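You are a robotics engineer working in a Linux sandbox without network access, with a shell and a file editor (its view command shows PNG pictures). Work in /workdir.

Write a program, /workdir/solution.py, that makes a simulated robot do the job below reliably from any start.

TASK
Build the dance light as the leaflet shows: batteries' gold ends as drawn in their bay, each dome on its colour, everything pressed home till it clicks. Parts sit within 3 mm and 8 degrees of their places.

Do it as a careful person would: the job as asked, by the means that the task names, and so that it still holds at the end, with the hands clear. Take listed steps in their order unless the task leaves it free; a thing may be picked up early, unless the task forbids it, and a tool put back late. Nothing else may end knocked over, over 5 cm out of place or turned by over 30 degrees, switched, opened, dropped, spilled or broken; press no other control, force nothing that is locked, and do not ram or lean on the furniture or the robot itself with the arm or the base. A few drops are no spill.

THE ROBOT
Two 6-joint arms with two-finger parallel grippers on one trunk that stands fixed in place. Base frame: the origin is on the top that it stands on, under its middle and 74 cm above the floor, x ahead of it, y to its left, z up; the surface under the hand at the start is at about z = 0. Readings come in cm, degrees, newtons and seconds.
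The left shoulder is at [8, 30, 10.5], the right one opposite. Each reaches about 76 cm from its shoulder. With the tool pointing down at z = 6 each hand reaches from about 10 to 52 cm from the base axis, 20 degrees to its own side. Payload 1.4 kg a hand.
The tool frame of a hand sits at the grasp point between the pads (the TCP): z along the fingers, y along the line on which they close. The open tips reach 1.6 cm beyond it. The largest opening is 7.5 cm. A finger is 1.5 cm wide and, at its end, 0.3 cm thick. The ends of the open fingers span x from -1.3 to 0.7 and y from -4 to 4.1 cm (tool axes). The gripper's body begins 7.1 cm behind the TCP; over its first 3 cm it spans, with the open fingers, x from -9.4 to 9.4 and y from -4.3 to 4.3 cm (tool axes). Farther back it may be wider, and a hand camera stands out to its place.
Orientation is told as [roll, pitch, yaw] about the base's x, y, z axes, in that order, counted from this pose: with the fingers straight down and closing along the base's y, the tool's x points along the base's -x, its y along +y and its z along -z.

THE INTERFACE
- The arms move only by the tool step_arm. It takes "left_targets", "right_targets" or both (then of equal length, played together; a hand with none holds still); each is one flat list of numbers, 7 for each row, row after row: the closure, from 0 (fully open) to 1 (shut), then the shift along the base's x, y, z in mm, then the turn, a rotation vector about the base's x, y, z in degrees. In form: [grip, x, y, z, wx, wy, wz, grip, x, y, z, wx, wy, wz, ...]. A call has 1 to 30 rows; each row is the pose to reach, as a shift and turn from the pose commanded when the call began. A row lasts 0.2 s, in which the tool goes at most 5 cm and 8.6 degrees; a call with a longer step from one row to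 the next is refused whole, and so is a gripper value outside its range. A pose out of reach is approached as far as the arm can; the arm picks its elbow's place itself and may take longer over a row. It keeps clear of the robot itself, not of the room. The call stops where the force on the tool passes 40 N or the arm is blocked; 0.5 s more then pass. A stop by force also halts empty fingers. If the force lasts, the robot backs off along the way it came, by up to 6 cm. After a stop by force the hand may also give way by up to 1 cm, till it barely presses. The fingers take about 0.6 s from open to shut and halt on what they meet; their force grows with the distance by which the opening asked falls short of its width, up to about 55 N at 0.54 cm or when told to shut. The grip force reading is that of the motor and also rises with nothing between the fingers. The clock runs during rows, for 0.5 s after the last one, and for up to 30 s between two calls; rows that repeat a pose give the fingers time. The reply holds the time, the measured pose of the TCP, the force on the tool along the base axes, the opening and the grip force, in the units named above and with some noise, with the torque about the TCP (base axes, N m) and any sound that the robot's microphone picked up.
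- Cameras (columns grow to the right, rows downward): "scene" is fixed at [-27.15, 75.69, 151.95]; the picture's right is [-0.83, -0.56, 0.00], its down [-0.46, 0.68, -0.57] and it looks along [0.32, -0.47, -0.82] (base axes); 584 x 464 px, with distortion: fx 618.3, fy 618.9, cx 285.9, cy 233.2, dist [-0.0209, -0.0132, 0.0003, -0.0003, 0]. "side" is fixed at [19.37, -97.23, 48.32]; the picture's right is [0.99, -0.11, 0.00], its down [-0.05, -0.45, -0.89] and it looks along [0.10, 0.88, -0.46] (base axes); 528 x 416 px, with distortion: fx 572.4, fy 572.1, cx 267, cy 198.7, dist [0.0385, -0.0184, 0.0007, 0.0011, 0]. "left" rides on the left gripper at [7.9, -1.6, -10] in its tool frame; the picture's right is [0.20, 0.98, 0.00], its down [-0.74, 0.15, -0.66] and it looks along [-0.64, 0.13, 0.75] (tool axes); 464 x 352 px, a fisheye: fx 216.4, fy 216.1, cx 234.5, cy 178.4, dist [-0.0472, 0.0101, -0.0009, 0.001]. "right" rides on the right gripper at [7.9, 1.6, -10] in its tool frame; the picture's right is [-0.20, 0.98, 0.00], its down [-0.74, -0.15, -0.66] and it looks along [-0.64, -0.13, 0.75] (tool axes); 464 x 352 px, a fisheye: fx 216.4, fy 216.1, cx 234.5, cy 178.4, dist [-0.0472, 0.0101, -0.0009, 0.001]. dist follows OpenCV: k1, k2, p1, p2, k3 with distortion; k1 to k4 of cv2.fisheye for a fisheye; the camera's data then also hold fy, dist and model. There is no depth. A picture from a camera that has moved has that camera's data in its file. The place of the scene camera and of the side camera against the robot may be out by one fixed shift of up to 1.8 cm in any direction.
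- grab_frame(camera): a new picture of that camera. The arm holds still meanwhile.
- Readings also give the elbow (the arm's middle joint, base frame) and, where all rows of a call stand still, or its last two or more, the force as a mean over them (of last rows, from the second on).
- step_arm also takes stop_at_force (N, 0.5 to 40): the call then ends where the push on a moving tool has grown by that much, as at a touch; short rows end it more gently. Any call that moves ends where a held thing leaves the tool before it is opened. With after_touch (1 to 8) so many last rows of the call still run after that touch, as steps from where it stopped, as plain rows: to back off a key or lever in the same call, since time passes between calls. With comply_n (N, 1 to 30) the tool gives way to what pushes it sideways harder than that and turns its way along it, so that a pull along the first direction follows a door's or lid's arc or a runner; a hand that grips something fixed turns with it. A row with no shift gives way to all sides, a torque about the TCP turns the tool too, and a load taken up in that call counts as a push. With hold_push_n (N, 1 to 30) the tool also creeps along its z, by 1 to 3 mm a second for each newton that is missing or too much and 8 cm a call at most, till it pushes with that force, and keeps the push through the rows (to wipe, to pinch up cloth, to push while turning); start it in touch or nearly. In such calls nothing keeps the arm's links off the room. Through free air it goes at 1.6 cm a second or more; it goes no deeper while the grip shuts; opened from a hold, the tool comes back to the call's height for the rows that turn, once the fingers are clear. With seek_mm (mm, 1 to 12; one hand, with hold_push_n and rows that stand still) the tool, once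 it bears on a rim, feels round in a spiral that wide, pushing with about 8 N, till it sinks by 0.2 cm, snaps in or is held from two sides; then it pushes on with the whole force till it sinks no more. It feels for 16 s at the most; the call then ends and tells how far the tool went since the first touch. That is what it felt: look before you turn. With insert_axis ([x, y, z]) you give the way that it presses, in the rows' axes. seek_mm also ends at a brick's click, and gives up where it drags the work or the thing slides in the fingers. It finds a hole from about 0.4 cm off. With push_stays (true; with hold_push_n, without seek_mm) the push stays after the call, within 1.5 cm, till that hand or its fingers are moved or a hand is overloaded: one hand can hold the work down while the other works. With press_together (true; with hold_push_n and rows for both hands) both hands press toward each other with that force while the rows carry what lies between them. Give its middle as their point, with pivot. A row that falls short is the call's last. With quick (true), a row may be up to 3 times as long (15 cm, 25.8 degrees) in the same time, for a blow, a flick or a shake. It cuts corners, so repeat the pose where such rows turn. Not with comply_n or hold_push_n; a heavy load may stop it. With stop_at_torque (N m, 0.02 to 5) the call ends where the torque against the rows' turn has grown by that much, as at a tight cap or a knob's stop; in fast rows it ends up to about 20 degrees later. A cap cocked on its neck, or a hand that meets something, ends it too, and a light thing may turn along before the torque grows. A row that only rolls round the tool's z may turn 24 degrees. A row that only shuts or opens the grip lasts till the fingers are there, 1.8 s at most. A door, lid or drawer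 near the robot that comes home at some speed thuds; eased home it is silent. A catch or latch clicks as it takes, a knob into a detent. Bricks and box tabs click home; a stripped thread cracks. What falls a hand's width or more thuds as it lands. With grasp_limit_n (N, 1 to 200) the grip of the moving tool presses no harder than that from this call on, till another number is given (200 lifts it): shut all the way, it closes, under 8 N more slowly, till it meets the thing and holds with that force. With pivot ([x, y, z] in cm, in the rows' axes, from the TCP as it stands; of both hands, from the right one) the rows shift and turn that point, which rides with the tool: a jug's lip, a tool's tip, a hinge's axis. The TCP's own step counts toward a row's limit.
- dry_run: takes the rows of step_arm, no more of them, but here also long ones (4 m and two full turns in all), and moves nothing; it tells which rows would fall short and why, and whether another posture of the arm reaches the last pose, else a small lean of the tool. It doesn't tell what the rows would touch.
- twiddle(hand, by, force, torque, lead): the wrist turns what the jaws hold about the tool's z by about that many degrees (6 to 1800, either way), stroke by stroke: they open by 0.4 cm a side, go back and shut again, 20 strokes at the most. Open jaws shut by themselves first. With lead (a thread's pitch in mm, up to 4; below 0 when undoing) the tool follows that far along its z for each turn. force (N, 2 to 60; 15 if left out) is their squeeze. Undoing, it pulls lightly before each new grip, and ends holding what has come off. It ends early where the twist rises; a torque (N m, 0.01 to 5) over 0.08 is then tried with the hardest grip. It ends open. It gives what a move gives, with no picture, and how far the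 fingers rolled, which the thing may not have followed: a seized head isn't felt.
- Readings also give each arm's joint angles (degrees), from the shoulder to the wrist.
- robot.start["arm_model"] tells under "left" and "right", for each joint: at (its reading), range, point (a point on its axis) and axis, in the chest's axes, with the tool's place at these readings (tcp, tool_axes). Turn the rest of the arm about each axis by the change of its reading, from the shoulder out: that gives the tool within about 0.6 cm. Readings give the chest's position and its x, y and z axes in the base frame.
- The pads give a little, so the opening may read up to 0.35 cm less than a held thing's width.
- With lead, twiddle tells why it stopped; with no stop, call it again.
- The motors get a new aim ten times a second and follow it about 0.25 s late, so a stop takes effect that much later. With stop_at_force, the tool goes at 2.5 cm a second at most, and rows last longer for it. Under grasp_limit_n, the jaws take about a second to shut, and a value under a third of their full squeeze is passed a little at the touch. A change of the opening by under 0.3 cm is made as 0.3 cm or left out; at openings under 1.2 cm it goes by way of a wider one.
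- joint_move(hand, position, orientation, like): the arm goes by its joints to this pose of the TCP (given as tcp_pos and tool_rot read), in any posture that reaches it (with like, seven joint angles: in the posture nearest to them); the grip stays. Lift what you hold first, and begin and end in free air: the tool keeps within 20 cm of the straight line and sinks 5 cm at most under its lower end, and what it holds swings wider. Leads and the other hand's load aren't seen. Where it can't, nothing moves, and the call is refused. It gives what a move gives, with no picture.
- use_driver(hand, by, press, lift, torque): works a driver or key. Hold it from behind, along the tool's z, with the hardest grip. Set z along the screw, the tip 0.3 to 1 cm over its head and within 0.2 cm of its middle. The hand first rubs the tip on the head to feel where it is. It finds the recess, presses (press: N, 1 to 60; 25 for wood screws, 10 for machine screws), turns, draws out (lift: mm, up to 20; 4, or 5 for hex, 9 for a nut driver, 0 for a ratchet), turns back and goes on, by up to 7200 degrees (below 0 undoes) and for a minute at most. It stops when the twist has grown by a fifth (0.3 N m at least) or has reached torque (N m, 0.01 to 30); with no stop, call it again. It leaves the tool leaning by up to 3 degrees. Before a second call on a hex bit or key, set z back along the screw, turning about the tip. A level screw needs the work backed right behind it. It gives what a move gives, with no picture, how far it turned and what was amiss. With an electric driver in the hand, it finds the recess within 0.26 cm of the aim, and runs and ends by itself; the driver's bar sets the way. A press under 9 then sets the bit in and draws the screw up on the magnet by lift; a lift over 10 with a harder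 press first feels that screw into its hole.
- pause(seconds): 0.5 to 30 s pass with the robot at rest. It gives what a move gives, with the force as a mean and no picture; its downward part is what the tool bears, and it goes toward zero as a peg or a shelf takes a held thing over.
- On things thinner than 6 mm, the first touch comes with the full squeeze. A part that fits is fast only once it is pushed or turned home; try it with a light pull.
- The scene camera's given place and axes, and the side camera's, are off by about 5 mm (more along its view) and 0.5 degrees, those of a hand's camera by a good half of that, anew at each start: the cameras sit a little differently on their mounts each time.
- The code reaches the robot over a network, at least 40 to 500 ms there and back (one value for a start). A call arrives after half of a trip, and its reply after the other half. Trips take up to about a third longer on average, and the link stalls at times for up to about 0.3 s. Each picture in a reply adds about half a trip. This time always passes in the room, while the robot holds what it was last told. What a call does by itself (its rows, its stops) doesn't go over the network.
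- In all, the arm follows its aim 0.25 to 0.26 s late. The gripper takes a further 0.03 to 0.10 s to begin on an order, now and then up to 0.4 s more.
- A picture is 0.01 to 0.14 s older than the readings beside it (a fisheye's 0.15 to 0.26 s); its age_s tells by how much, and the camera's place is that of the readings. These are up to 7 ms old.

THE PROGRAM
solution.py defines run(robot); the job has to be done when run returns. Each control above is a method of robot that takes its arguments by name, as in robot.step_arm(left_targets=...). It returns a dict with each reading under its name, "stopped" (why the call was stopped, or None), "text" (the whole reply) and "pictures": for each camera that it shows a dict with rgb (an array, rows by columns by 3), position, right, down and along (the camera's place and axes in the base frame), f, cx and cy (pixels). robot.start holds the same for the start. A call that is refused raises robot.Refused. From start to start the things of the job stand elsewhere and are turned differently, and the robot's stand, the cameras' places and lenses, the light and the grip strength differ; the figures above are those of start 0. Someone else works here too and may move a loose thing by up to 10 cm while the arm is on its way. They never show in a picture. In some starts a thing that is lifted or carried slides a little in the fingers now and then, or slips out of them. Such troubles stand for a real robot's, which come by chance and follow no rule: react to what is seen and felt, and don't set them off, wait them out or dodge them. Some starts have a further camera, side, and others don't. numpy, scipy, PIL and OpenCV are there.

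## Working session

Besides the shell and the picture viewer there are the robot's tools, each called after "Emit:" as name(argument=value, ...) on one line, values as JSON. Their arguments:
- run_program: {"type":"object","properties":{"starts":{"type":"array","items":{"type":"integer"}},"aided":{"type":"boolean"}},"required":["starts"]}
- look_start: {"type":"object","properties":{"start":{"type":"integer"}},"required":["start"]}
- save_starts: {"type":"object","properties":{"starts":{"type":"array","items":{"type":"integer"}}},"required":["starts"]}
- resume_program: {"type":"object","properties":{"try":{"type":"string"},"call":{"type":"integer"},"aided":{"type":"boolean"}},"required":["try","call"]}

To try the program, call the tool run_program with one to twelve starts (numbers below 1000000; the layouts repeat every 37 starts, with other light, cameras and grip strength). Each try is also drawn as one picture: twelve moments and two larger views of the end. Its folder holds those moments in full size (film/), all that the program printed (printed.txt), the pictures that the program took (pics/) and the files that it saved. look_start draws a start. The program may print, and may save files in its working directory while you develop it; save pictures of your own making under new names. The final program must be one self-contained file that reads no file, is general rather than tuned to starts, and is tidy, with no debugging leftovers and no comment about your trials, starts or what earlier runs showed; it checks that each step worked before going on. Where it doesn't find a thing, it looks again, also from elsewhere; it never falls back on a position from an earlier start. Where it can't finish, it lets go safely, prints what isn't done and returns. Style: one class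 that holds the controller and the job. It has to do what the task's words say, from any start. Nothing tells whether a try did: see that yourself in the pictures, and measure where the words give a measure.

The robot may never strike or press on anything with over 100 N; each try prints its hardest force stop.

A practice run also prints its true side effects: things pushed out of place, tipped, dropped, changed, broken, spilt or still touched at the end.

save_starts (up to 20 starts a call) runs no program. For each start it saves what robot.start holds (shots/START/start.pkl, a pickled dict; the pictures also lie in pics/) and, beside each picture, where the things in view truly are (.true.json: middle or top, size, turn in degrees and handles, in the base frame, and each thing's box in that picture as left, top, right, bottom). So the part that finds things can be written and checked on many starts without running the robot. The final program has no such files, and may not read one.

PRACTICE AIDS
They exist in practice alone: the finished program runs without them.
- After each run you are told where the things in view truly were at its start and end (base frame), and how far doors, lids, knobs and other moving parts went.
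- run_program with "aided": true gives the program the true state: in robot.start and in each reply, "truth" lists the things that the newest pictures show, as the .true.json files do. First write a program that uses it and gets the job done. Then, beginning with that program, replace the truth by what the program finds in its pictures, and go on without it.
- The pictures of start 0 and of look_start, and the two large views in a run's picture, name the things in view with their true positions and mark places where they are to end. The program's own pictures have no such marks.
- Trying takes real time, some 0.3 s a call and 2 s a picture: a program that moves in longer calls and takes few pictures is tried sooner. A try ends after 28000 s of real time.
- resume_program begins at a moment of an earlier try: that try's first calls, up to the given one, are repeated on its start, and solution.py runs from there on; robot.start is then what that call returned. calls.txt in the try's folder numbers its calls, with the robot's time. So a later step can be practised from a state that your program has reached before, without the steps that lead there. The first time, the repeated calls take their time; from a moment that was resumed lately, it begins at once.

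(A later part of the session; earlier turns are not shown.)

```bash
cd /workdir; cut -c1-200 runs/019_start0/printed.txt | head -110
```

```text
[2 65s] ===== bulb
[7 78s] inspect bulb [ 0.19  0.09 -0.01] [-0.88 -0.47  0.  ] 0.82
[7 78s] plan right True 5.82 [ 0.68  0.36 -0.64] [ 0.49 -0.41 -0.77] [30.49 -8.4   4.6 ] [ 63.87  25.12 103.09  67.45 126.81 -74.18]
[11 91s] hover [ 0.19 -0.56 -0.18] 0.27
[16 99s] shut 1.29 [0.18 0.06 1.27]
[20 106s] kit right [-0.1  -0.09 -0.01 -0.11  0.12 -0.01] [-0.03 -0.04  0.   -0.01  0.08 -0.01] [ 35.34 -10.26 -81.07] [0.01 0.01 0.02 0.26 0.26 0.08]
[22 109s] kit right [-0.04 -0.04  0.06 -0.14 -0.32 -0.05] [-0.02 -0.02  0.03 -0.14 -0.21 -0.03] [ 35.34 -10.26 -81.08] [0.01 0.01 0.02 0.21 0.18 0.06]
[22 109s] held [-0.28  0.09 -0.05] 1.9 0.76
[26 117s] peck [0. 0. 0.] [0.03 0.02 0.6 ] [-0.3  0.6  7. ]
[28 122s] peck [-0.04 -0.04  0.  ] [-0.13  0.    0.17] [-0.5  2.1  5.2]
[29 124s] press 18 [-0.4  -0.06 -0.16] [-0.1 -0.8 19.2] snap
[34 137s] ===== bluedome
[39 143s] inspect bluedome [0.1  0.02 0.03] [0.   0.01 1.  ] 0.88
[39 143s] plan right True 12.53 [-0.   -0.01 -1.  ] [ 0.  0. -1.] [30.49 -8.39  4.  ] [ 46.3   15.28 100.52  68.36  88.22 -95.72]
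[43 149s] hover [ 0.06 -0.03  0.04] 0.8
[46 154s] shut 2.64 [-0.08 -0.01  0.75]
[49 158s] kit right [ 0.07  0.06  0.02  0.21 -0.06  0.1 ] [ 0.05  0.05  0.02  0.17 -0.05  0.09] [ 35.34 -10.26 -81.07] [0.01 0.01 0.02 0.2  0.19 0.06]
[51 160s] kit right [-0.05  0.09 -0.03  0.15  0.26 -0.03] [-0.03  0.07 -0.03  0.13  0.22 -0.03] [ 35.34 -10.26 -81.07] [0.01 0.   0.02 0.19 0.17 0.05]
[51 160s] held [-0.   -0.01 -0.02] 1.29 0.75
[56 171s] peck [0. 0. 0.] [-0.02 -0.    0.2 ] [-0.3  0.6  6.3]
[57 172s] press 18 [-0.04 -0.1   0.03] [-0.7  1.2 22.4] snap
[61 182s] ===== bulb
[66 197s] inspect bulb [0.03 0.   0.03] [ 0.92 -0.4   0.  ] 0.79
[66 197s] plan left False 1.47 [ 0. -0. -1.] [ 0. -0. -1.] [45.  20.1  1.5] [ 7.3  29.93 88.61 61.2  90.73 97.36]
[70 209s] hover [ 0.05 -0.01  0.06] 0.63
[73 214s] shut 1.26 [-0.1   0.03  0.93]
[85 237s] inspect bulb [0.01 0.15 0.1 ] [0.02 1.   0.01] 0.38
[85 237s] plan left True 5.17 [-0.02 -0.76 -0.65] [ 0.64 -0.   -0.77] [ 36.15 -15.4    4.6 ] [  71.79   45.82   68.35   49.35  127.52 -112.99]
[89 250s] hover [-0.01 -0.02  0.01] 0.35
[92 255s] shut 1.28 [-0.08 -0.21  1.18]
[96 263s] kit left [-0.16 -0.11 -0.1   0.36  0.02 -0.09] [-0.05 -0.03 -0.03  0.33 -0.05 -0.11] [ 35.34 -10.26 -81.03] [0.01 0.01 0.02 0.36 0.31 0.09]
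[98 266s] kit left [-0.03 -0.03  0.01  0.22 -0.13 -0.04] [-0.02 -0.02  0.01  0.15 -0.09 -0.03] [ 35.34 -10.26 -81.03] [0.01 0.01 0.03 0.29 0.28 0.08]
[98 266s] held [-0.23  0.05 -0.02] 2.08 0.34
[102 276s] peck [0. 0. 0.] [ 0.17 -0.07  0.56] [-0.4 -0.4  6.1]
[104 284s] peck [0. 0. 0.] [ 0.2  -0.16  0.65] [ 0.2 -3.2  6.2]
[107 293s] peck [0. 0. 0.] [ 0.1  -0.24  0.62] [-0.3 -1.1  6.4]
[110 302s] peck [0. 0. 0.] [ 0.19 -0.2   0.54] [-0.6  1.2  5.2]
[111 304s] press 18 [ 0.03 -0.08  0.11] [-0.9  2.8 19.7] 
[112 307s] press 26 [0.49 0.18 0.65] [ 0.5 -0.4  1.3] 
[117 316s] peck [0. 0. 0.] [ 0.19 -0.08  0.04] [0.4 1.1 5.3]
[118 319s] press 18 [-0.01  0.03 -0.6 ] [-0.3  2.5 21. ] snap
[124 339s] ===== reddome
[130 352s] inspect reddome [0.18 0.02 0.03] [-0.34  0.94 -0.  ] 0.9
[130 352s] plan right True 10.82 [ 0.24 -0.66 -0.71] [ 0.12  0.7  -0.71] [ 36.15 -15.4    4.  ] [ -1.29  11.45 127.22  36.54  44.58 100.67]
[135 362s] hover [ 0.07 -0.08 -0.04] 0.78
[140 372s] shut 2.65 [-0.24  0.06  0.77]
[145 382s] kit right [ 0.03 -0.05  0.05  0.26 -0.19 -0.1 ] [ 0.02 -0.02  0.04  0.24 -0.16 -0.08] [ 35.34 -10.26 -81.03] [0.01 0.01 0.03 0.43 0.33 0.09]
[147 384s] kit right [ 0.02  0.03  0.    0.1  -0.01 -0.2 ] [ 0.01  0.02  0.    0.08 -0.01 -0.18] [ 35.34 -10.26 -81.03] [0.01 0.01 0.02 0.31 0.24 0.11]
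[147 384s] held [0.03 0.05 0.04] 1.08 0.82
[152 396s] peck [0. 0. 0.] [-0.04 -0.04  0.03] [0.  0.7 3.7]
[153 398s] press 18 [-0.16 -0.14 -0.28] [ 0.1  0.2 19.4] snap
[158 412s] ===== knob
[165 421s] inspect knob [ 0.37  0.18 -0.7 ] [0. 0. 1.] 0.91
[165 421s] plan right True 7.67 [-0.    0.17 -0.99] [ 0.03 -0.17 -0.98] [ 30.98 -18.55   4.  ] [ 36.02  13.3  106.1   69.54  97.33 -65.66]
[170 452s] hover [-0.09 -0.28  0.13] 0.85
[173 457s] shut 1.96 [0.08 0.02 1.13]
[178 468s] kit right [-0.03 -0.   -0.09  0.37  0.53 -0.11] [-0.03  0.01 -0.09  0.36  0.51 -0.11] [ 35.34 -10.26 -81.04] [0.03 0.03 0.06 0.3  0.52 0.15]
[180 470s] kit right [-0.05  0.09 -0.08  0.13  0.18 -0.22] [-0.05  0.08 -0.08  0.13  0.19 -0.21] [ 35.34 -10.26 -81.03] [0.06 0.05 0.08 0.32 0.56 0.19]
[180 470s] held [0.06 0.   0.05] 1.17 0.84
[185 478s] peck [0. 0. 0.] [-0.13  0.08  0.51] [-0.1  1.3  9.2]
[186 479s] press 18 [-0.27  0.1   0.37] [-0.5  1.6 24. ] 
[187 480s] press 26 [-0.41 -0.07  0.05] [-2.4  0.2 28.5] 
[193 496s] peck [0. 0. 0.] [-0.12  0.04  0.53] [ 0.   2.8 11.2]
[197 503s] peck [0.04 0.   0.  ] [-0.05 -0.01  0.54] [-0.3  0.1 10.4]
[201 511s] peck [0.08 0.   0.  ] [-0.05 -0.02  0.57] [-0.9  1.2  9. ]
[205 519s] peck [0.08 0.   0.  ] [-0.02  0.02  0.55] [-0.1  0.1  7.4]
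[209 528s] peck [0.12 0.   0.  ] [0.04 0.03 0.55] [1.  1.  8.2]
[213 536s] peck [ 0.08 -0.08  0.  ] [ 0.01 -0.12  0.54] [-0.3  1.9 10. ]
[217 544s] peck [0.12 0.04 0.  ] [0.08 0.07 0.56] [0.9 0.6 8.5]
[221 552s] peck [ 0.16 -0.08  0.  ] [ 0.09 -0.05  0.53] [-0.8  0.4  8. ]
[225 560s] peck [0.04 0.2  0.  ] [-0.06  0.29 -0.38] [0.1 0.9 2.8]
[226 562s] press 18 [-0.19  0.43 -0.49] [-0.1  0.1 18.4] snap
[230 570s] ===== spindle
[237 578s] inspect spindle [ 0.13  0.13 -0.01] [-0.01  0.01  1.  ] 0.58
[237 578s] plan right True 13.28 [ 0.01  0.17 -0.99] [ 0.13 -0.11 -0.98] [ 35.34 -10.26   5.2 ] [ 43.26  18.33  92.96  71.8   98.3  -98.76]
[243 590s] hover [ 0.07  0.26 -0.12] 0.43
[246 594s] shut 1.12 [-0.01  0.04  0.91]
[251 605s] kit right [ 0.02  0.04  0.05  0.03  0.31 -0.53] [ 0.01  0.03  0.04  0.04  0.3  -0.5 ] [ 35.34 -10.26 -81.03] [0.01 0.01 0.03 0.33 0.3  0.09]
[253 608s] kit right [-0.11  0.01  0.01  0.1  -0.02 -0.32] [-0.1   0.01  0.01  0.1  -0.01 -0.3 ] [ 35.34 -10.26 -81.03] [0.01 0.01 0.02 0.26 0.28 0.06]
[253 608s] held [-0.18  0.15  0.1 ] 1.92 0.5
[258 617s] peck [0. 0. 0.] [-0.14 -0.1   0.85] [-1.8  0.2  9.3]
[259 619s] press 18 [-0.37 -0.22  0.62] [-1.1  0.3 22.6] 
[260 621s] press 26 [-0.44  0.27 -0.38] [-1.4 -1.1  2.5] 
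[265 631s] peck [0. 0. 0.] [-0.31 -0.24  0.2 ] [-0.7  0.6  9.9]
[266 633s] press 18 [-0.71 -0.35 -0.14] [-2.8  0.6 22.5] 
[267 634s] press 26 [-1.65  0.28 -1.28] [-4.5  1.6 25.7] 
[273 651s] peck [0. 0. 0.] [-0.88 -0.25 -1.4 ] [-1.9 -1.3  0.1]
[274 653s] press 18 [-1.64 -0.2  -2.12] [ 2.1  2.9 14.2] 
[275 654s] press 26 [-1.88 -0.37 -2.38] [ 0.8  2.1 21. ] 
[281 672s] peck [0. 0. 0.] [-0.89 -0.19 -1.41] [-0.6 -0.3  0.9]
[285 681s] peck [0. 0. 0.] [-0.97 -0.1  -1.5 ] [1.3 1.  0.2]
[289 690s] peck [0. 0. 0.] [-0.94 -0.2  -1.47] [-1.2 -0.3  0.6]
[293 699s] peck [0. 0. 0.] [-0.98 -0.1  -1.41] [-0.3 -0.2  0.7]
[297 708s] peck [0. 0. 0.] [-0.95 -0.22 -1.44] [ 0.7  0.2 -0.3]
[301 717s] peck [0. 0. 0.] [-0.94 -0.09 -1.51] [-0.3 -1.4 -0.2]
[305 727s] peck [0. 0. 0.] [-0.89 -0.07 -1.4 ] [0.1 0.6 0.9]
[309 736s] peck [0. 0. 0.] [-0.83 -0.19 -1.35] [-0.9  0.1  0.8]
[313 745s] peck [0. 0. 0.] [-0.92 -0.14 -1.48] [-0.2 -0.3  0.7]
[317 754s] peck [0. 0. 0.] [-0.91 -0.13 -1.36] [-0.2 -0.7  0.3]
[321 763s] peck [0. 0. 0.] [-0.91 -0.2  -1.38] [-1.5 -1.5  0. ]
[325 772s] peck [0. 0. 0.] [-0.88 -0.11 -1.46] [-0.2  0.3  0.3]
[329 781s] peck [0. 0. 0.] [-0.9  -0.12 -1.34] [-0.2  0.2  1. ]
SETBACK the spindle did not click home
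```

```bash
cd /workdir && ls && wc -l src/*.py
```

```text
__pycache__
build.py
cal1.pkl
cal1.py
cal2.py
cal3.py
cal4.py
cal5.py
core.py
dev.py
exp.py
geo1.py
geo2.py
geo3.py
kin.py
kin2.py
parts0.pkl
pics
runs
shots
solution.py
src
start0
t1.py
t10.py
t11.py
t12.py
t13.py
t14.py
t15.py
t2.py
t3.py
t4.py
t5.py
t6.py
t7.py
t8.py
t9.py
v
vis0.py
vz.py
xlib.py
  231 src/a_geometry.py
  181 src/b_shapes.py
  182 src/c_kitvision.py
  181 src/d_partvision.py
  314 src/k_control.py
   84 src/m_plan.py
  140 src/n_handle.py
 1313 total
```

```bash
cd /workdir && cat src/a_geometry.py src/b_shapes.py
```

```text
"""Builds the dance light: batteries, cover, bulbs, domes, knob, spindle and mirror ball.

Lengths are in cm, angles in degrees, poses are 4 x 4 matrices in the robot's base frame.
The pose of a part has its z along the part's axis, pointing up once the part is built in.
"""
from functools import lru_cache
from types import SimpleNamespace as Record

import cv2
import numpy as np
from scipy.ndimage import gaussian_filter1d
from scipy.optimize import least_squares
from scipy.spatial.transform import Rotation

# ---------------------------------------------------------------- poses

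X, Y, Z = np.eye(3)


def turn(axis, degrees):
    """Poses turned about the x (0), y (1) or z (2) axis."""
    angle = np.radians(degrees)
    pose = np.zeros(np.shape(angle) + (4, 4))
    i, j = (axis + 1) % 3, (axis + 2) % 3
    pose[..., axis, axis] = pose[..., 3, 3] = 1
    pose[..., i, i] = pose[..., j, j] = np.cos(angle)
    pose[..., j, i] = np.sin(angle)
    pose[..., i, j] = -np.sin(angle)
    return pose


def shift(*vector):
    """Poses shifted by an array of vectors, or by x, y and z."""
    vector = np.asarray(vector[0], float) if len(vector) == 1 else np.stack(np.broadcast_arrays(*vector), -1)
    pose = np.tile(np.eye(4), vector.shape[:-1] + (1, 1))
    pose[..., :3, 3] = vector
    return pose


def twist(six):
    """The pose given by a shift and a rotation vector."""
    pose = shift(six[:3])
    pose[:3, :3] = cv2.Rodrigues(np.radians(np.asarray(six[3:6], float)))[0]
    return pose


def untwist(pose):
    """Shift and rotation vector of poses."""
    return np.concatenate([pose[..., :3, 3], Rotation.from_matrix(pose[..., :3, :3]).as_rotvec(degrees=True)], -1)


def invert(pose):
    result = np.zeros_like(pose)
    result[..., :3, :3] = np.swapaxes(pose[..., :3, :3], -1, -2)
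    result[..., :3, 3] = -np.einsum('...ji,...j->...i', pose[..., :3, :3], pose[..., :3, 3])
    result[..., 3, 3] = 1
    return result


def apply(pose, points):
    """Points (n x 3) carried by a pose, or by each of several poses."""
    points = np.asarray(points, float)
    if pose.ndim == 2:
        return points @ pose[:3, :3].T + pose[:3, 3]
    return points @ np.swapaxes(pose[..., :3, :3], -1, -2) + pose[..., None, :3, 3]


def unit(vector):
    return vector / (np.linalg.norm(vector, axis=-1, keepdims=True) + 1e-12)


def norm(vector):
    return np.linalg.norm(vector, axis=-1)


def angle_between(a, b):
    return np.degrees(np.arccos(np.clip((unit(a) * unit(b)).sum(-1), -1, 1)))


def heading(vector):
    return np.degrees(np.arctan2(vector[..., 1], vector[..., 0]))


def wrap(degrees):
    return (degrees + 180) % 360 - 180


def frame(origin, z, near_x=None):
    """The pose at origin with the given z axis, its x axis as near to near_x as may be."""
    z = unit(np.asarray(z, float))
    if near_x is None:
        near_x = X if abs(z[2]) > 0.7 else Z
    y = unit(np.cross(z, near_x))
    pose = shift(origin)
    pose[:3, :3] = np.c_[np.cross(y, z), y, z]
    return pose


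def between(start, end, shares):
    """Poses on the straight way from start to end."""
    shares = np.asarray(shares, float)[:, None]
    poses = shift(start[:3, 3] + shares * (end[:3, 3] - start[:3, 3]))
    spin = Rotation.from_matrix(end[:3, :3] @ start[:3, :3].T).as_rotvec()
    poses[:, :3, :3] = Rotation.from_rotvec(shares * spin).as_matrix() @ start[:3, :3]
    return poses


def combinations(*values):
    return [grid.ravel() for grid in np.meshgrid(*values, indexing='ij')]


def circle(radius, height, count):
    angle = np.linspace(0, 2 * np.pi, count, endpoint=False)
    return np.c_[radius * np.cos(angle), radius * np.sin(angle), np.full(count, height)]


# ---------------------------------------------------------------- the arms

LIMITS = np.array([[-148, 173], [-88, 118], [2, 175], [-88, 88], [2, 178], [-118, 118]], float)
UPPER_ARM, FOREARM, WRIST, TCP = 26.4, (24.5, 6.0), 7.4, (4.4, 16.63)
FRICTION = np.array([0.22, 0.55, 0.6, 0.5, 0.42, 0.4])  # how far a joint trails its command
BACKLASH = np.array([0.15, 0.035, 0.0, 0.0, 0.06, 0.04])  # how far a link trails its motor
STIFFNESS = np.array([80, 80, 80, 10, 10, 10])  # N m per radian
MOST_WIND_UP = 19
LINK_MASSES = (1.5, 1.0, 0.45, 0.35, 0.7)
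PARKED = np.array([-15, -15, 70, 70, 90, 0], float)
DOWN = np.diag([-1.0, 1, -1, 1])


def links(side, q):
    """The frames of the six joints and of the tool; side is 1 for the left arm and -1 for the right."""
    q = np.asarray(q, float)
    frames = [shift(6, 30 * side, 10.5) @ turn(2, -side * q[..., 0])]
    for step in (shift(2, 0, 0) @ turn(1, q[..., 1]),
                 shift(0, 0, UPPER_ARM) @ turn(1, q[..., 2] - 90),
                 shift(FOREARM[0], 0, FOREARM[1]) @ turn(1, q[..., 3]),
                 shift(WRIST, 0, 0) @ turn(2, side * (q[..., 4] - 90)),
                 turn(0, -side * q[..., 5]),
                 shift(TCP[1], 0, -TCP[0]) @ turn(1, 90)):
        frames.append(frames[-1] @ step)
    return frames


def joint_axes(side, frames):
    """Points on the joints' axes and their directions."""
    columns = ((2, -side), (1, 1), (1, 1), (1, 1), (2, side), (0, -side))
    return (np.stack([f[..., :3, 3] for f in frames[:6]], -2),
            np.stack([sign * f[..., :3, k] for f, (k, sign) in zip(frames, columns)], -2))


def solve_joints(side, tool):
    """Joint angles that bring the tool to the given poses; nan where the arm is too short."""
    wrist = (tool @ [-TCP[0], 0, -TCP[1], 1])[..., :3] - [6, 30 * side, 10.5]
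    azimuth = heading(wrist)
    hand = turn(2, -azimuth) @ tool @ turn(1, -90)
    pitch = np.arctan2(-hand[..., 2, 0], hand[..., 0, 0])
    out = np.hypot(wrist[..., 0], wrist[..., 1]) - 2 - WRIST * np.cos(pitch)
    up = wrist[..., 2] + WRIST * np.sin(pitch)
    a, b, d = UPPER_ARM, np.hypot(*FOREARM), np.hypot(out, up)
    with np.errstate(invalid='ignore'):
        shoulder = np.degrees(np.arctan2(out, up) - np.arccos((a * a + d * d - b * b) / (2 * a * d)))
        elbow = 180 + np.degrees(np.arctan2(FOREARM[1], FOREARM[0]) - np.arccos((a * a + b * b - d * d) / (2 * a * b)))
    return np.stack([-side * azimuth, shoulder, elbow, wrap(np.degrees(pitch) - shoulder - elbow + 90),
                     90 + side * np.degrees(np.arcsin(np.clip(hand[..., 1, 0], -1, 1))),
                     -side * np.degrees(np.arctan2(-hand[..., 1, 2], hand[..., 1, 1]))], -1)


def droop(side, q):
    """How far the arm's own weight turns each link beyond its motor."""
    frames = links(side, q)
    points, axes = joint_axes(side, frames)
    centres = [(points[..., k, :] + points[..., k + 1, :]) / 2 for k in (1, 2, 3)]
    centres += [points[..., 4, :], (frames[6] @ [-TCP[0], 0, -10, 1])[..., :3]]
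    torque = np.zeros(np.shape(q))
    for k, (centre, mass) in enumerate(zip(centres, LINK_MASSES)):
        moment = (np.cross((centre[..., None, :] - points) / 100, -9.81 * mass * Z) * axes).sum(-1)
        torque[..., :k + 2] += moment[..., :k + 2]
    return 0.07 * torque + np.array([0, 0, 0, 0.12, 0.15, 0]) * np.tanh(torque / 0.1)


def wind_up(side, q, point, force):
    """How far the joints' commands have to lie beyond a posture for the hand to bear down on a point."""
    pivots, axes = joint_axes(side, links(side, q))
    return np.degrees(np.cross(axes, (point - pivots) / 100) @ (-force * Z) / STIFFNESS)


def joint_margin(q):
    """How far postures are from the joints' ends and from the stretched elbow; -99 if out of reach."""
    low, high = LIMITS.T + [[0, 0, 18, 0, 12, 0], [0, 0, -3, 0, -12, 0]]
    return np.nan_to_num(np.minimum(q - low, high - q).min(-1), nan=-99)


# ---------------------------------------------------------------- cameras

def project(view, points):
    """Pixels of points given in the base frame."""
    local = (np.asarray(points) - view.pose[:3, 3]) @ view.pose[:3, :3]
    radius = np.hypot(local[..., 0], local[..., 1]) + 1e-12
    angle = np.arctan2(radius, local[..., 2])
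    scale = angle * np.polyval(view.lens, angle * angle) / radius
    return local[..., :2] * scale[..., None] * view.focal + view.centre


def rays(view, pixels):
    """Unit rays of pixels, in the base frame."""
    plane = (np.asarray(pixels, float) - view.centre) / view.focal
    radius = norm(plane) + 1e-12
    angle = radius
    for _ in range(6):
        angle = radius / np.polyval(view.lens, angle * angle)
    local = np.concatenate([plane * (np.sin(angle) / radius)[..., None], np.cos(angle)[..., None]], -1)
    return local @ view.pose[:3, :3].T


def on_level(view, pixels, height):
    """Where the pixels' rays meet a level plane."""
    ray = rays(view, pixels)
    return view.pose[:3, 3] + ray * ((height - view.pose[2, 3]) / np.minimum(ray[..., 2], -1e-3))[..., None]


def sample(image, pixels):
    """The image's values at pixels that need not be whole."""
    pixels = np.asarray(pixels, np.float32)
    grid = pixels.reshape(-1, pixels.shape[-2] if pixels.ndim > 2 else 1, 2)
    values = cv2.remap(image, grid, None, cv2.INTER_LINEAR, borderMode=cv2.BORDER_CONSTANT)
    return values.reshape(pixels.shape[:-1] + image.shape[2:])


def moved(view, pose):
    """The same picture with its camera put at another pose."""
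    return Record(**{**vars(view), 'pose': pose})
# ---------------------------------------------------------------- shapes

def box(pose, half, corner=0.0):
    """A solid block; with rounded upright corners it can be a cylinder."""
    return Record(pose=pose, half=np.asarray(half, float), corner=corner)


def cylinder(pose, radius, bottom, top):
    return box(pose @ shift(0, 0, (bottom + top) / 2), (radius, radius, (top - bottom) / 2), radius)


def distance(solid, points):
    """How far points lie outside a solid."""
    local = np.abs((points - solid.pose[:3, 3]) @ solid.pose[:3, :3]) - solid.half
    x, y, z = local[..., 0] + solid.corner, local[..., 1] + solid.corner, local[..., 2]
    flat = np.hypot(np.maximum(x, 0), np.maximum(y, 0)) + np.minimum(np.maximum(x, y), 0) - solid.corner
    return np.hypot(np.maximum(flat, 0), np.maximum(z, 0)) + np.minimum(np.maximum(flat, z), 0)


def clearance(points, radii, solids, enough=3.0):
    """For each body, made of balls (bodies x balls x 3), the gap to the table and the solids."""
    gap = np.minimum((points[..., 2] - radii).min(-1), enough)
    flat, sizes = points.reshape(-1, 3), np.broadcast_to(radii, points.shape[:-1]).ravel()
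    low, high = flat.T - sizes - enough, flat.T + sizes + enough
    for solid in solids:
        reach = np.abs(solid.pose[:3, :3]) @ solid.half
        near = np.arange(len(flat))
        for k in (2, 1, 0):
            near = near[(low[k, near] < solid.pose[k, 3] + reach[k]) & (high[k, near] > solid.pose[k, 3] - reach[k])]
        np.minimum.at(gap, near // points.shape[-2], distance(solid, flat[near]) - sizes[near])
    return gap


def hidden(view, points, solids, margin=0.12):
    """Which points have a solid between them and the camera."""
    ray = unit(view.pose[:3, 3] - points)
    steps = points[:, None] + ray[:, None] * np.r_[0.3:3:0.3, 3:12:0.6][:, None]
    result = np.zeros(len(points), bool)
    for solid in solids:
        result |= distance(solid, steps).min(1) < margin
    return result


# The outline of a finger in the tool's axes: z, its two edges in x, and its thickness.
FINGER = np.array([[1.6, -0.45, 0.45, 0.3], [0.0, -1.4, 0.65, 0.7], [-2.2, -3.1, 0.75, 1.25], [-4.3, -5.0, 0.8, 2.0],
                   [-5.8, -7.4, 0.8, 2.7], [-7.0, -9.6, 0.8, 3.3]])
FINGER_TIP, OPENING = 1.6, 7.5
UPPER_ARM_SOLID = box(shift(0, 0, 13), (3.5, 4, 16))


def finger_points(width, sign):
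    points = []
    for z in (1.6, 1.1, 0.5, -0.2, -1.0, -2.0, -3.1, -4.3, -5.7, -7.0):
        low, high, thickness = (np.interp(-z, -FINGER[:, 0], FINGER[:, k]) for k in (1, 2, 3))
        for x in np.linspace(low, high, 2 + int((high - low) / 1.8)):
            points += [(x, sign * width / 2, z), (x, sign * (width / 2 + thickness), z)]
    return np.array(points)


def hand_balls(side, width):
    """The gripper and its camera as balls (x, y, z, radius) in the tool's axes."""
    fingers = np.vstack([finger_points(width, 1), finger_points(width, -1)])
    rack = [(x, y, -8.7, 1.6) for x in (-8.2, -5.5, -2.8, -0.3) for y in (-3.1, 0, 3.1)]
    motor = [(-TCP[0], 0, z, 3.1) for z in (-12, -15, -18, -21)]
    camera = [(8.4, -1.7 * side, -10.5, 2.1), (5, -1.0 * side, -11.7, 1.2), (2, -0.5 * side, -11.7, 1.2)]
    return np.vstack([np.c_[fingers, np.zeros(len(fingers))], rack, motor, camera])


def arm_balls(side, q):
    """The forearm and the wrist as balls: their middles for each posture, and their radii."""
    frames = links(side, q)
    forearm = apply(frames[2], [(x, 0, FOREARM[1]) for x in (4, 9, 14, 19, FOREARM[0])])
    wrist = apply(frames[4], [(0, 0, 0), (0, 0, 3.5), (0, 0, 7)])
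    return np.concatenate([forearm, wrist], -2), np.full(8, 3.5)


# ---------------------------------------------------------------- the kit

HUES = {'red': (345, 8), 'orange': (12, 32), 'yellow': (38, 62), 'green': (105, 152), 'blue': (205, 240),
        'purple': (262, 300)}
TOP, HUB, DISC_RADIUS = 4.0, np.array([2.8, 0, 4.0]), 1.9
SOCKETS = HUB + circle(5.2, 0, 6)
SHAFT, BAY = np.array([10.3, -5.6, TOP]), np.array([-8.2, 0, 0.8])
MAT = 0.8


def kit_solids(kit):
    """The bare base, with its open bay."""
    walls = [((3.35, 0), (8.65, 7.5)), ((-11.55, 0), (0.45, 7.5)), ((-8.2, 6.45), (3, 1.05)), ((-8.2, -6.45), (3, 1.05))]
    solids = [box(kit @ shift(*middle, TOP / 2), (*half, TOP / 2)) for middle, half in walls]
    solids += [cylinder(kit @ shift(socket), 1.08, 0, 0.6) for socket in SOCKETS]
    return solids + [cylinder(kit @ shift(HUB), 1.15, 0, 1.2), cylinder(kit @ shift(SHAFT), 0.3, 0, 1.0)]


def arc(radius, middle, tall, first, last, count):
    angle = np.radians(np.linspace(first, last, count))
    return list(zip(radius * np.cos(angle), middle + tall * np.sin(angle)))


# Each kind of part: the profiles (radius, height) of its convex pieces, the cylinders that enclose it (radius, bottom,
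# top), the height of its middle, its width between the fingers, the heights at which it may be held, how far the hand
# may lean from its axis, how high over its seat it is clear of the base, how high it stays if it misses its hole,
# and how far off it still finds the hole.
KINDS = {
    'battery': Record(pieces=[[(1.3, -2.5), (1.3, 2.5)]], blocks=[(1.3, -2.5, 2.5)],
                      middle=0.0, width=2.6, holds=(0,), leans=(60, 120), clear=3.2, rim=1.2, catch=0.25),
    'cover': Record(middle=0.3, width=1.0, holds=(1.1,), leans=(0, 35), clear=0.4, rim=0.4, catch=0.2),
    'bulb': Record(pieces=[[(0.7, 0)] + arc(0.7, 1.2, 0.7, 0, 90, 6), [(0.27, -0.6), (0.27, 0)]],
                   blocks=[(0.3, -0.6, 0), (0.7, 0, 1.8)],
                   middle=0.9, width=1.4, holds=(0.8,), leans=(0, 110), clear=0.65, rim=0.65, catch=0.12),
    'dome': Record(pieces=[[(1.4, 0)] + arc(1.4, 2.1, 1.3, 0, 90, 7)], blocks=[(1.4, 0, 2.7), (1.05, 2.7, 3.4)],
                   middle=1.6, width=2.8, holds=(1.6,), leans=(0, 110), clear=2.6, rim=0.6, catch=0.12),
    'knob': Record(pieces=[[(1.0, 0), (1.0, 1.8)]], blocks=[(1.0, 0, 1.8)],
                   middle=0.9, width=2.0, holds=(1.1,), leans=(0, 110), clear=1.0, rim=1.0, catch=0.12),
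    'spindle': Record(pieces=[[(0.6, 0.15), (0.6, 5.1)], [(0.9, 0), (0.9, 0.15)], [(0.38, 5.1), (0.38, 6.35)],
                              [(0.35, -1.0), (0.35, 0)]], blocks=[(0.9, 0, 0.2), (0.6, -1.0, 6.35)],
                      middle=2.6, width=1.2, holds=(3.0, 4.0), leans=(0, 110), clear=1.0, rim=1.0, catch=0.12),
    'ball': Record(pieces=[arc(3.75, 0, 3.75, -90, 90, 15), [(1.0, 3.6), (1.0, 5.7)], [(0.8, -4.1), (0.8, -3.6)]],
                   blocks=[(3.75, -1.4, 1.4), (3.2, -2.6, 2.6), (2.3, -3.3, 3.3), (1.0, -4.1, 5.7)],
                   middle=0.0, width=2.0, holds=(4.9,), leans=(0, 105), clear=1.3, rim=1.2, catch=0.12),
}
PLATE, FIN = np.array([3.2, 5.7, 0.15]), np.array([0.5, 1.8, 0.75])


def part_solids(kind, pose):
    if kind == 'cover':
        return [box(pose @ shift(0, 0, PLATE[2]), PLATE), box(pose @ shift(0, 0, 2 * PLATE[2] + FIN[2]), FIN)]
    return [cylinder(pose, *block) for block in KINDS[kind].blocks]


@lru_cache(None)
def pieces(kind, count=28):
    """Points on each convex piece of a part, in its own axes."""
    if kind == 'cover':
        corners = np.stack(combinations(*[(-1, 1)] * 3), 1)
        return [(corners + Z)[corners[:, 2] > 0] * PLATE, (corners + Z) * FIN + 2 * PLATE * Z]
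    return [np.vstack([circle(*point, count) for point in profile]) for profile in KINDS[kind].pieces]


def skin(kind, count):
    """Points all over a part, in its own axes."""
    if kind == 'cover':
        return np.stack(combinations(PLATE[0] * np.linspace(-1, 1, 3), PLATE[1] * np.linspace(-1, 1, 5), [0]), 1)
    return np.vstack(pieces(kind, count))


def grasps(kind):
    """Ways to hold a part: the tool's poses in the part's axes, and their merit, which grows with the fingers' depth."""
    low, high = KINDS[kind].leans
    leans = np.arange(-120, 121, 5 if kind in ('bulb', 'dome') else 10)
    leans = leans[(abs(leans) >= low) & (abs(leans) <= high)]
    lean, depth, height = combinations(leans, (0.3, 0.45, 0.7), KINDS[kind].holds)
    tools = shift(0, 0, height) @ turn(1, lean) @ DOWN @ shift(0, 0, depth - FINGER_TIP)
    return turn(2, 90) @ tools if kind == 'cover' else tools, 6 * (depth - 0.3)


def resting_poses(kind, step):
    """The ways in which a part stands or lies on a level plane, with its middle over the origin."""
    headings, poses = turn(2, np.arange(0, 360, step)), []
    if kind in ('cover', 'dome', 'knob'):
        poses.append(headings)
    if kind != 'cover':
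        tilt, height = {'ball': (118, 3.75), 'spindle': (93, 0.75)}.get(kind, (90, KINDS[kind].width / 2))
        poses.append(headings @ shift(0, 0, height) @ turn(1, tilt) @ shift(0, 0, -KINDS[kind].middle))
    return np.concatenate(poses)


def spins(kind, step=10):
    """The turns about its axis that leave a part as it was."""
    return turn(2, np.arange(0, 360, 180 if kind == 'cover' else step))


def middle_of(kind, pose):
    return apply(pose, KINDS[kind].middle * Z)


def nearest_twin(kind, pose, other):
    """The pose, turned about its axis as far as the part allows, to be most like the other."""
    if kind == 'cover':
        return max(pose @ spins(kind), key=lambda twin: twin[:3, 0] @ other[:3, 0])
    return frame(pose[:3, 3], pose[:3, 2], other[:3, 0])
```

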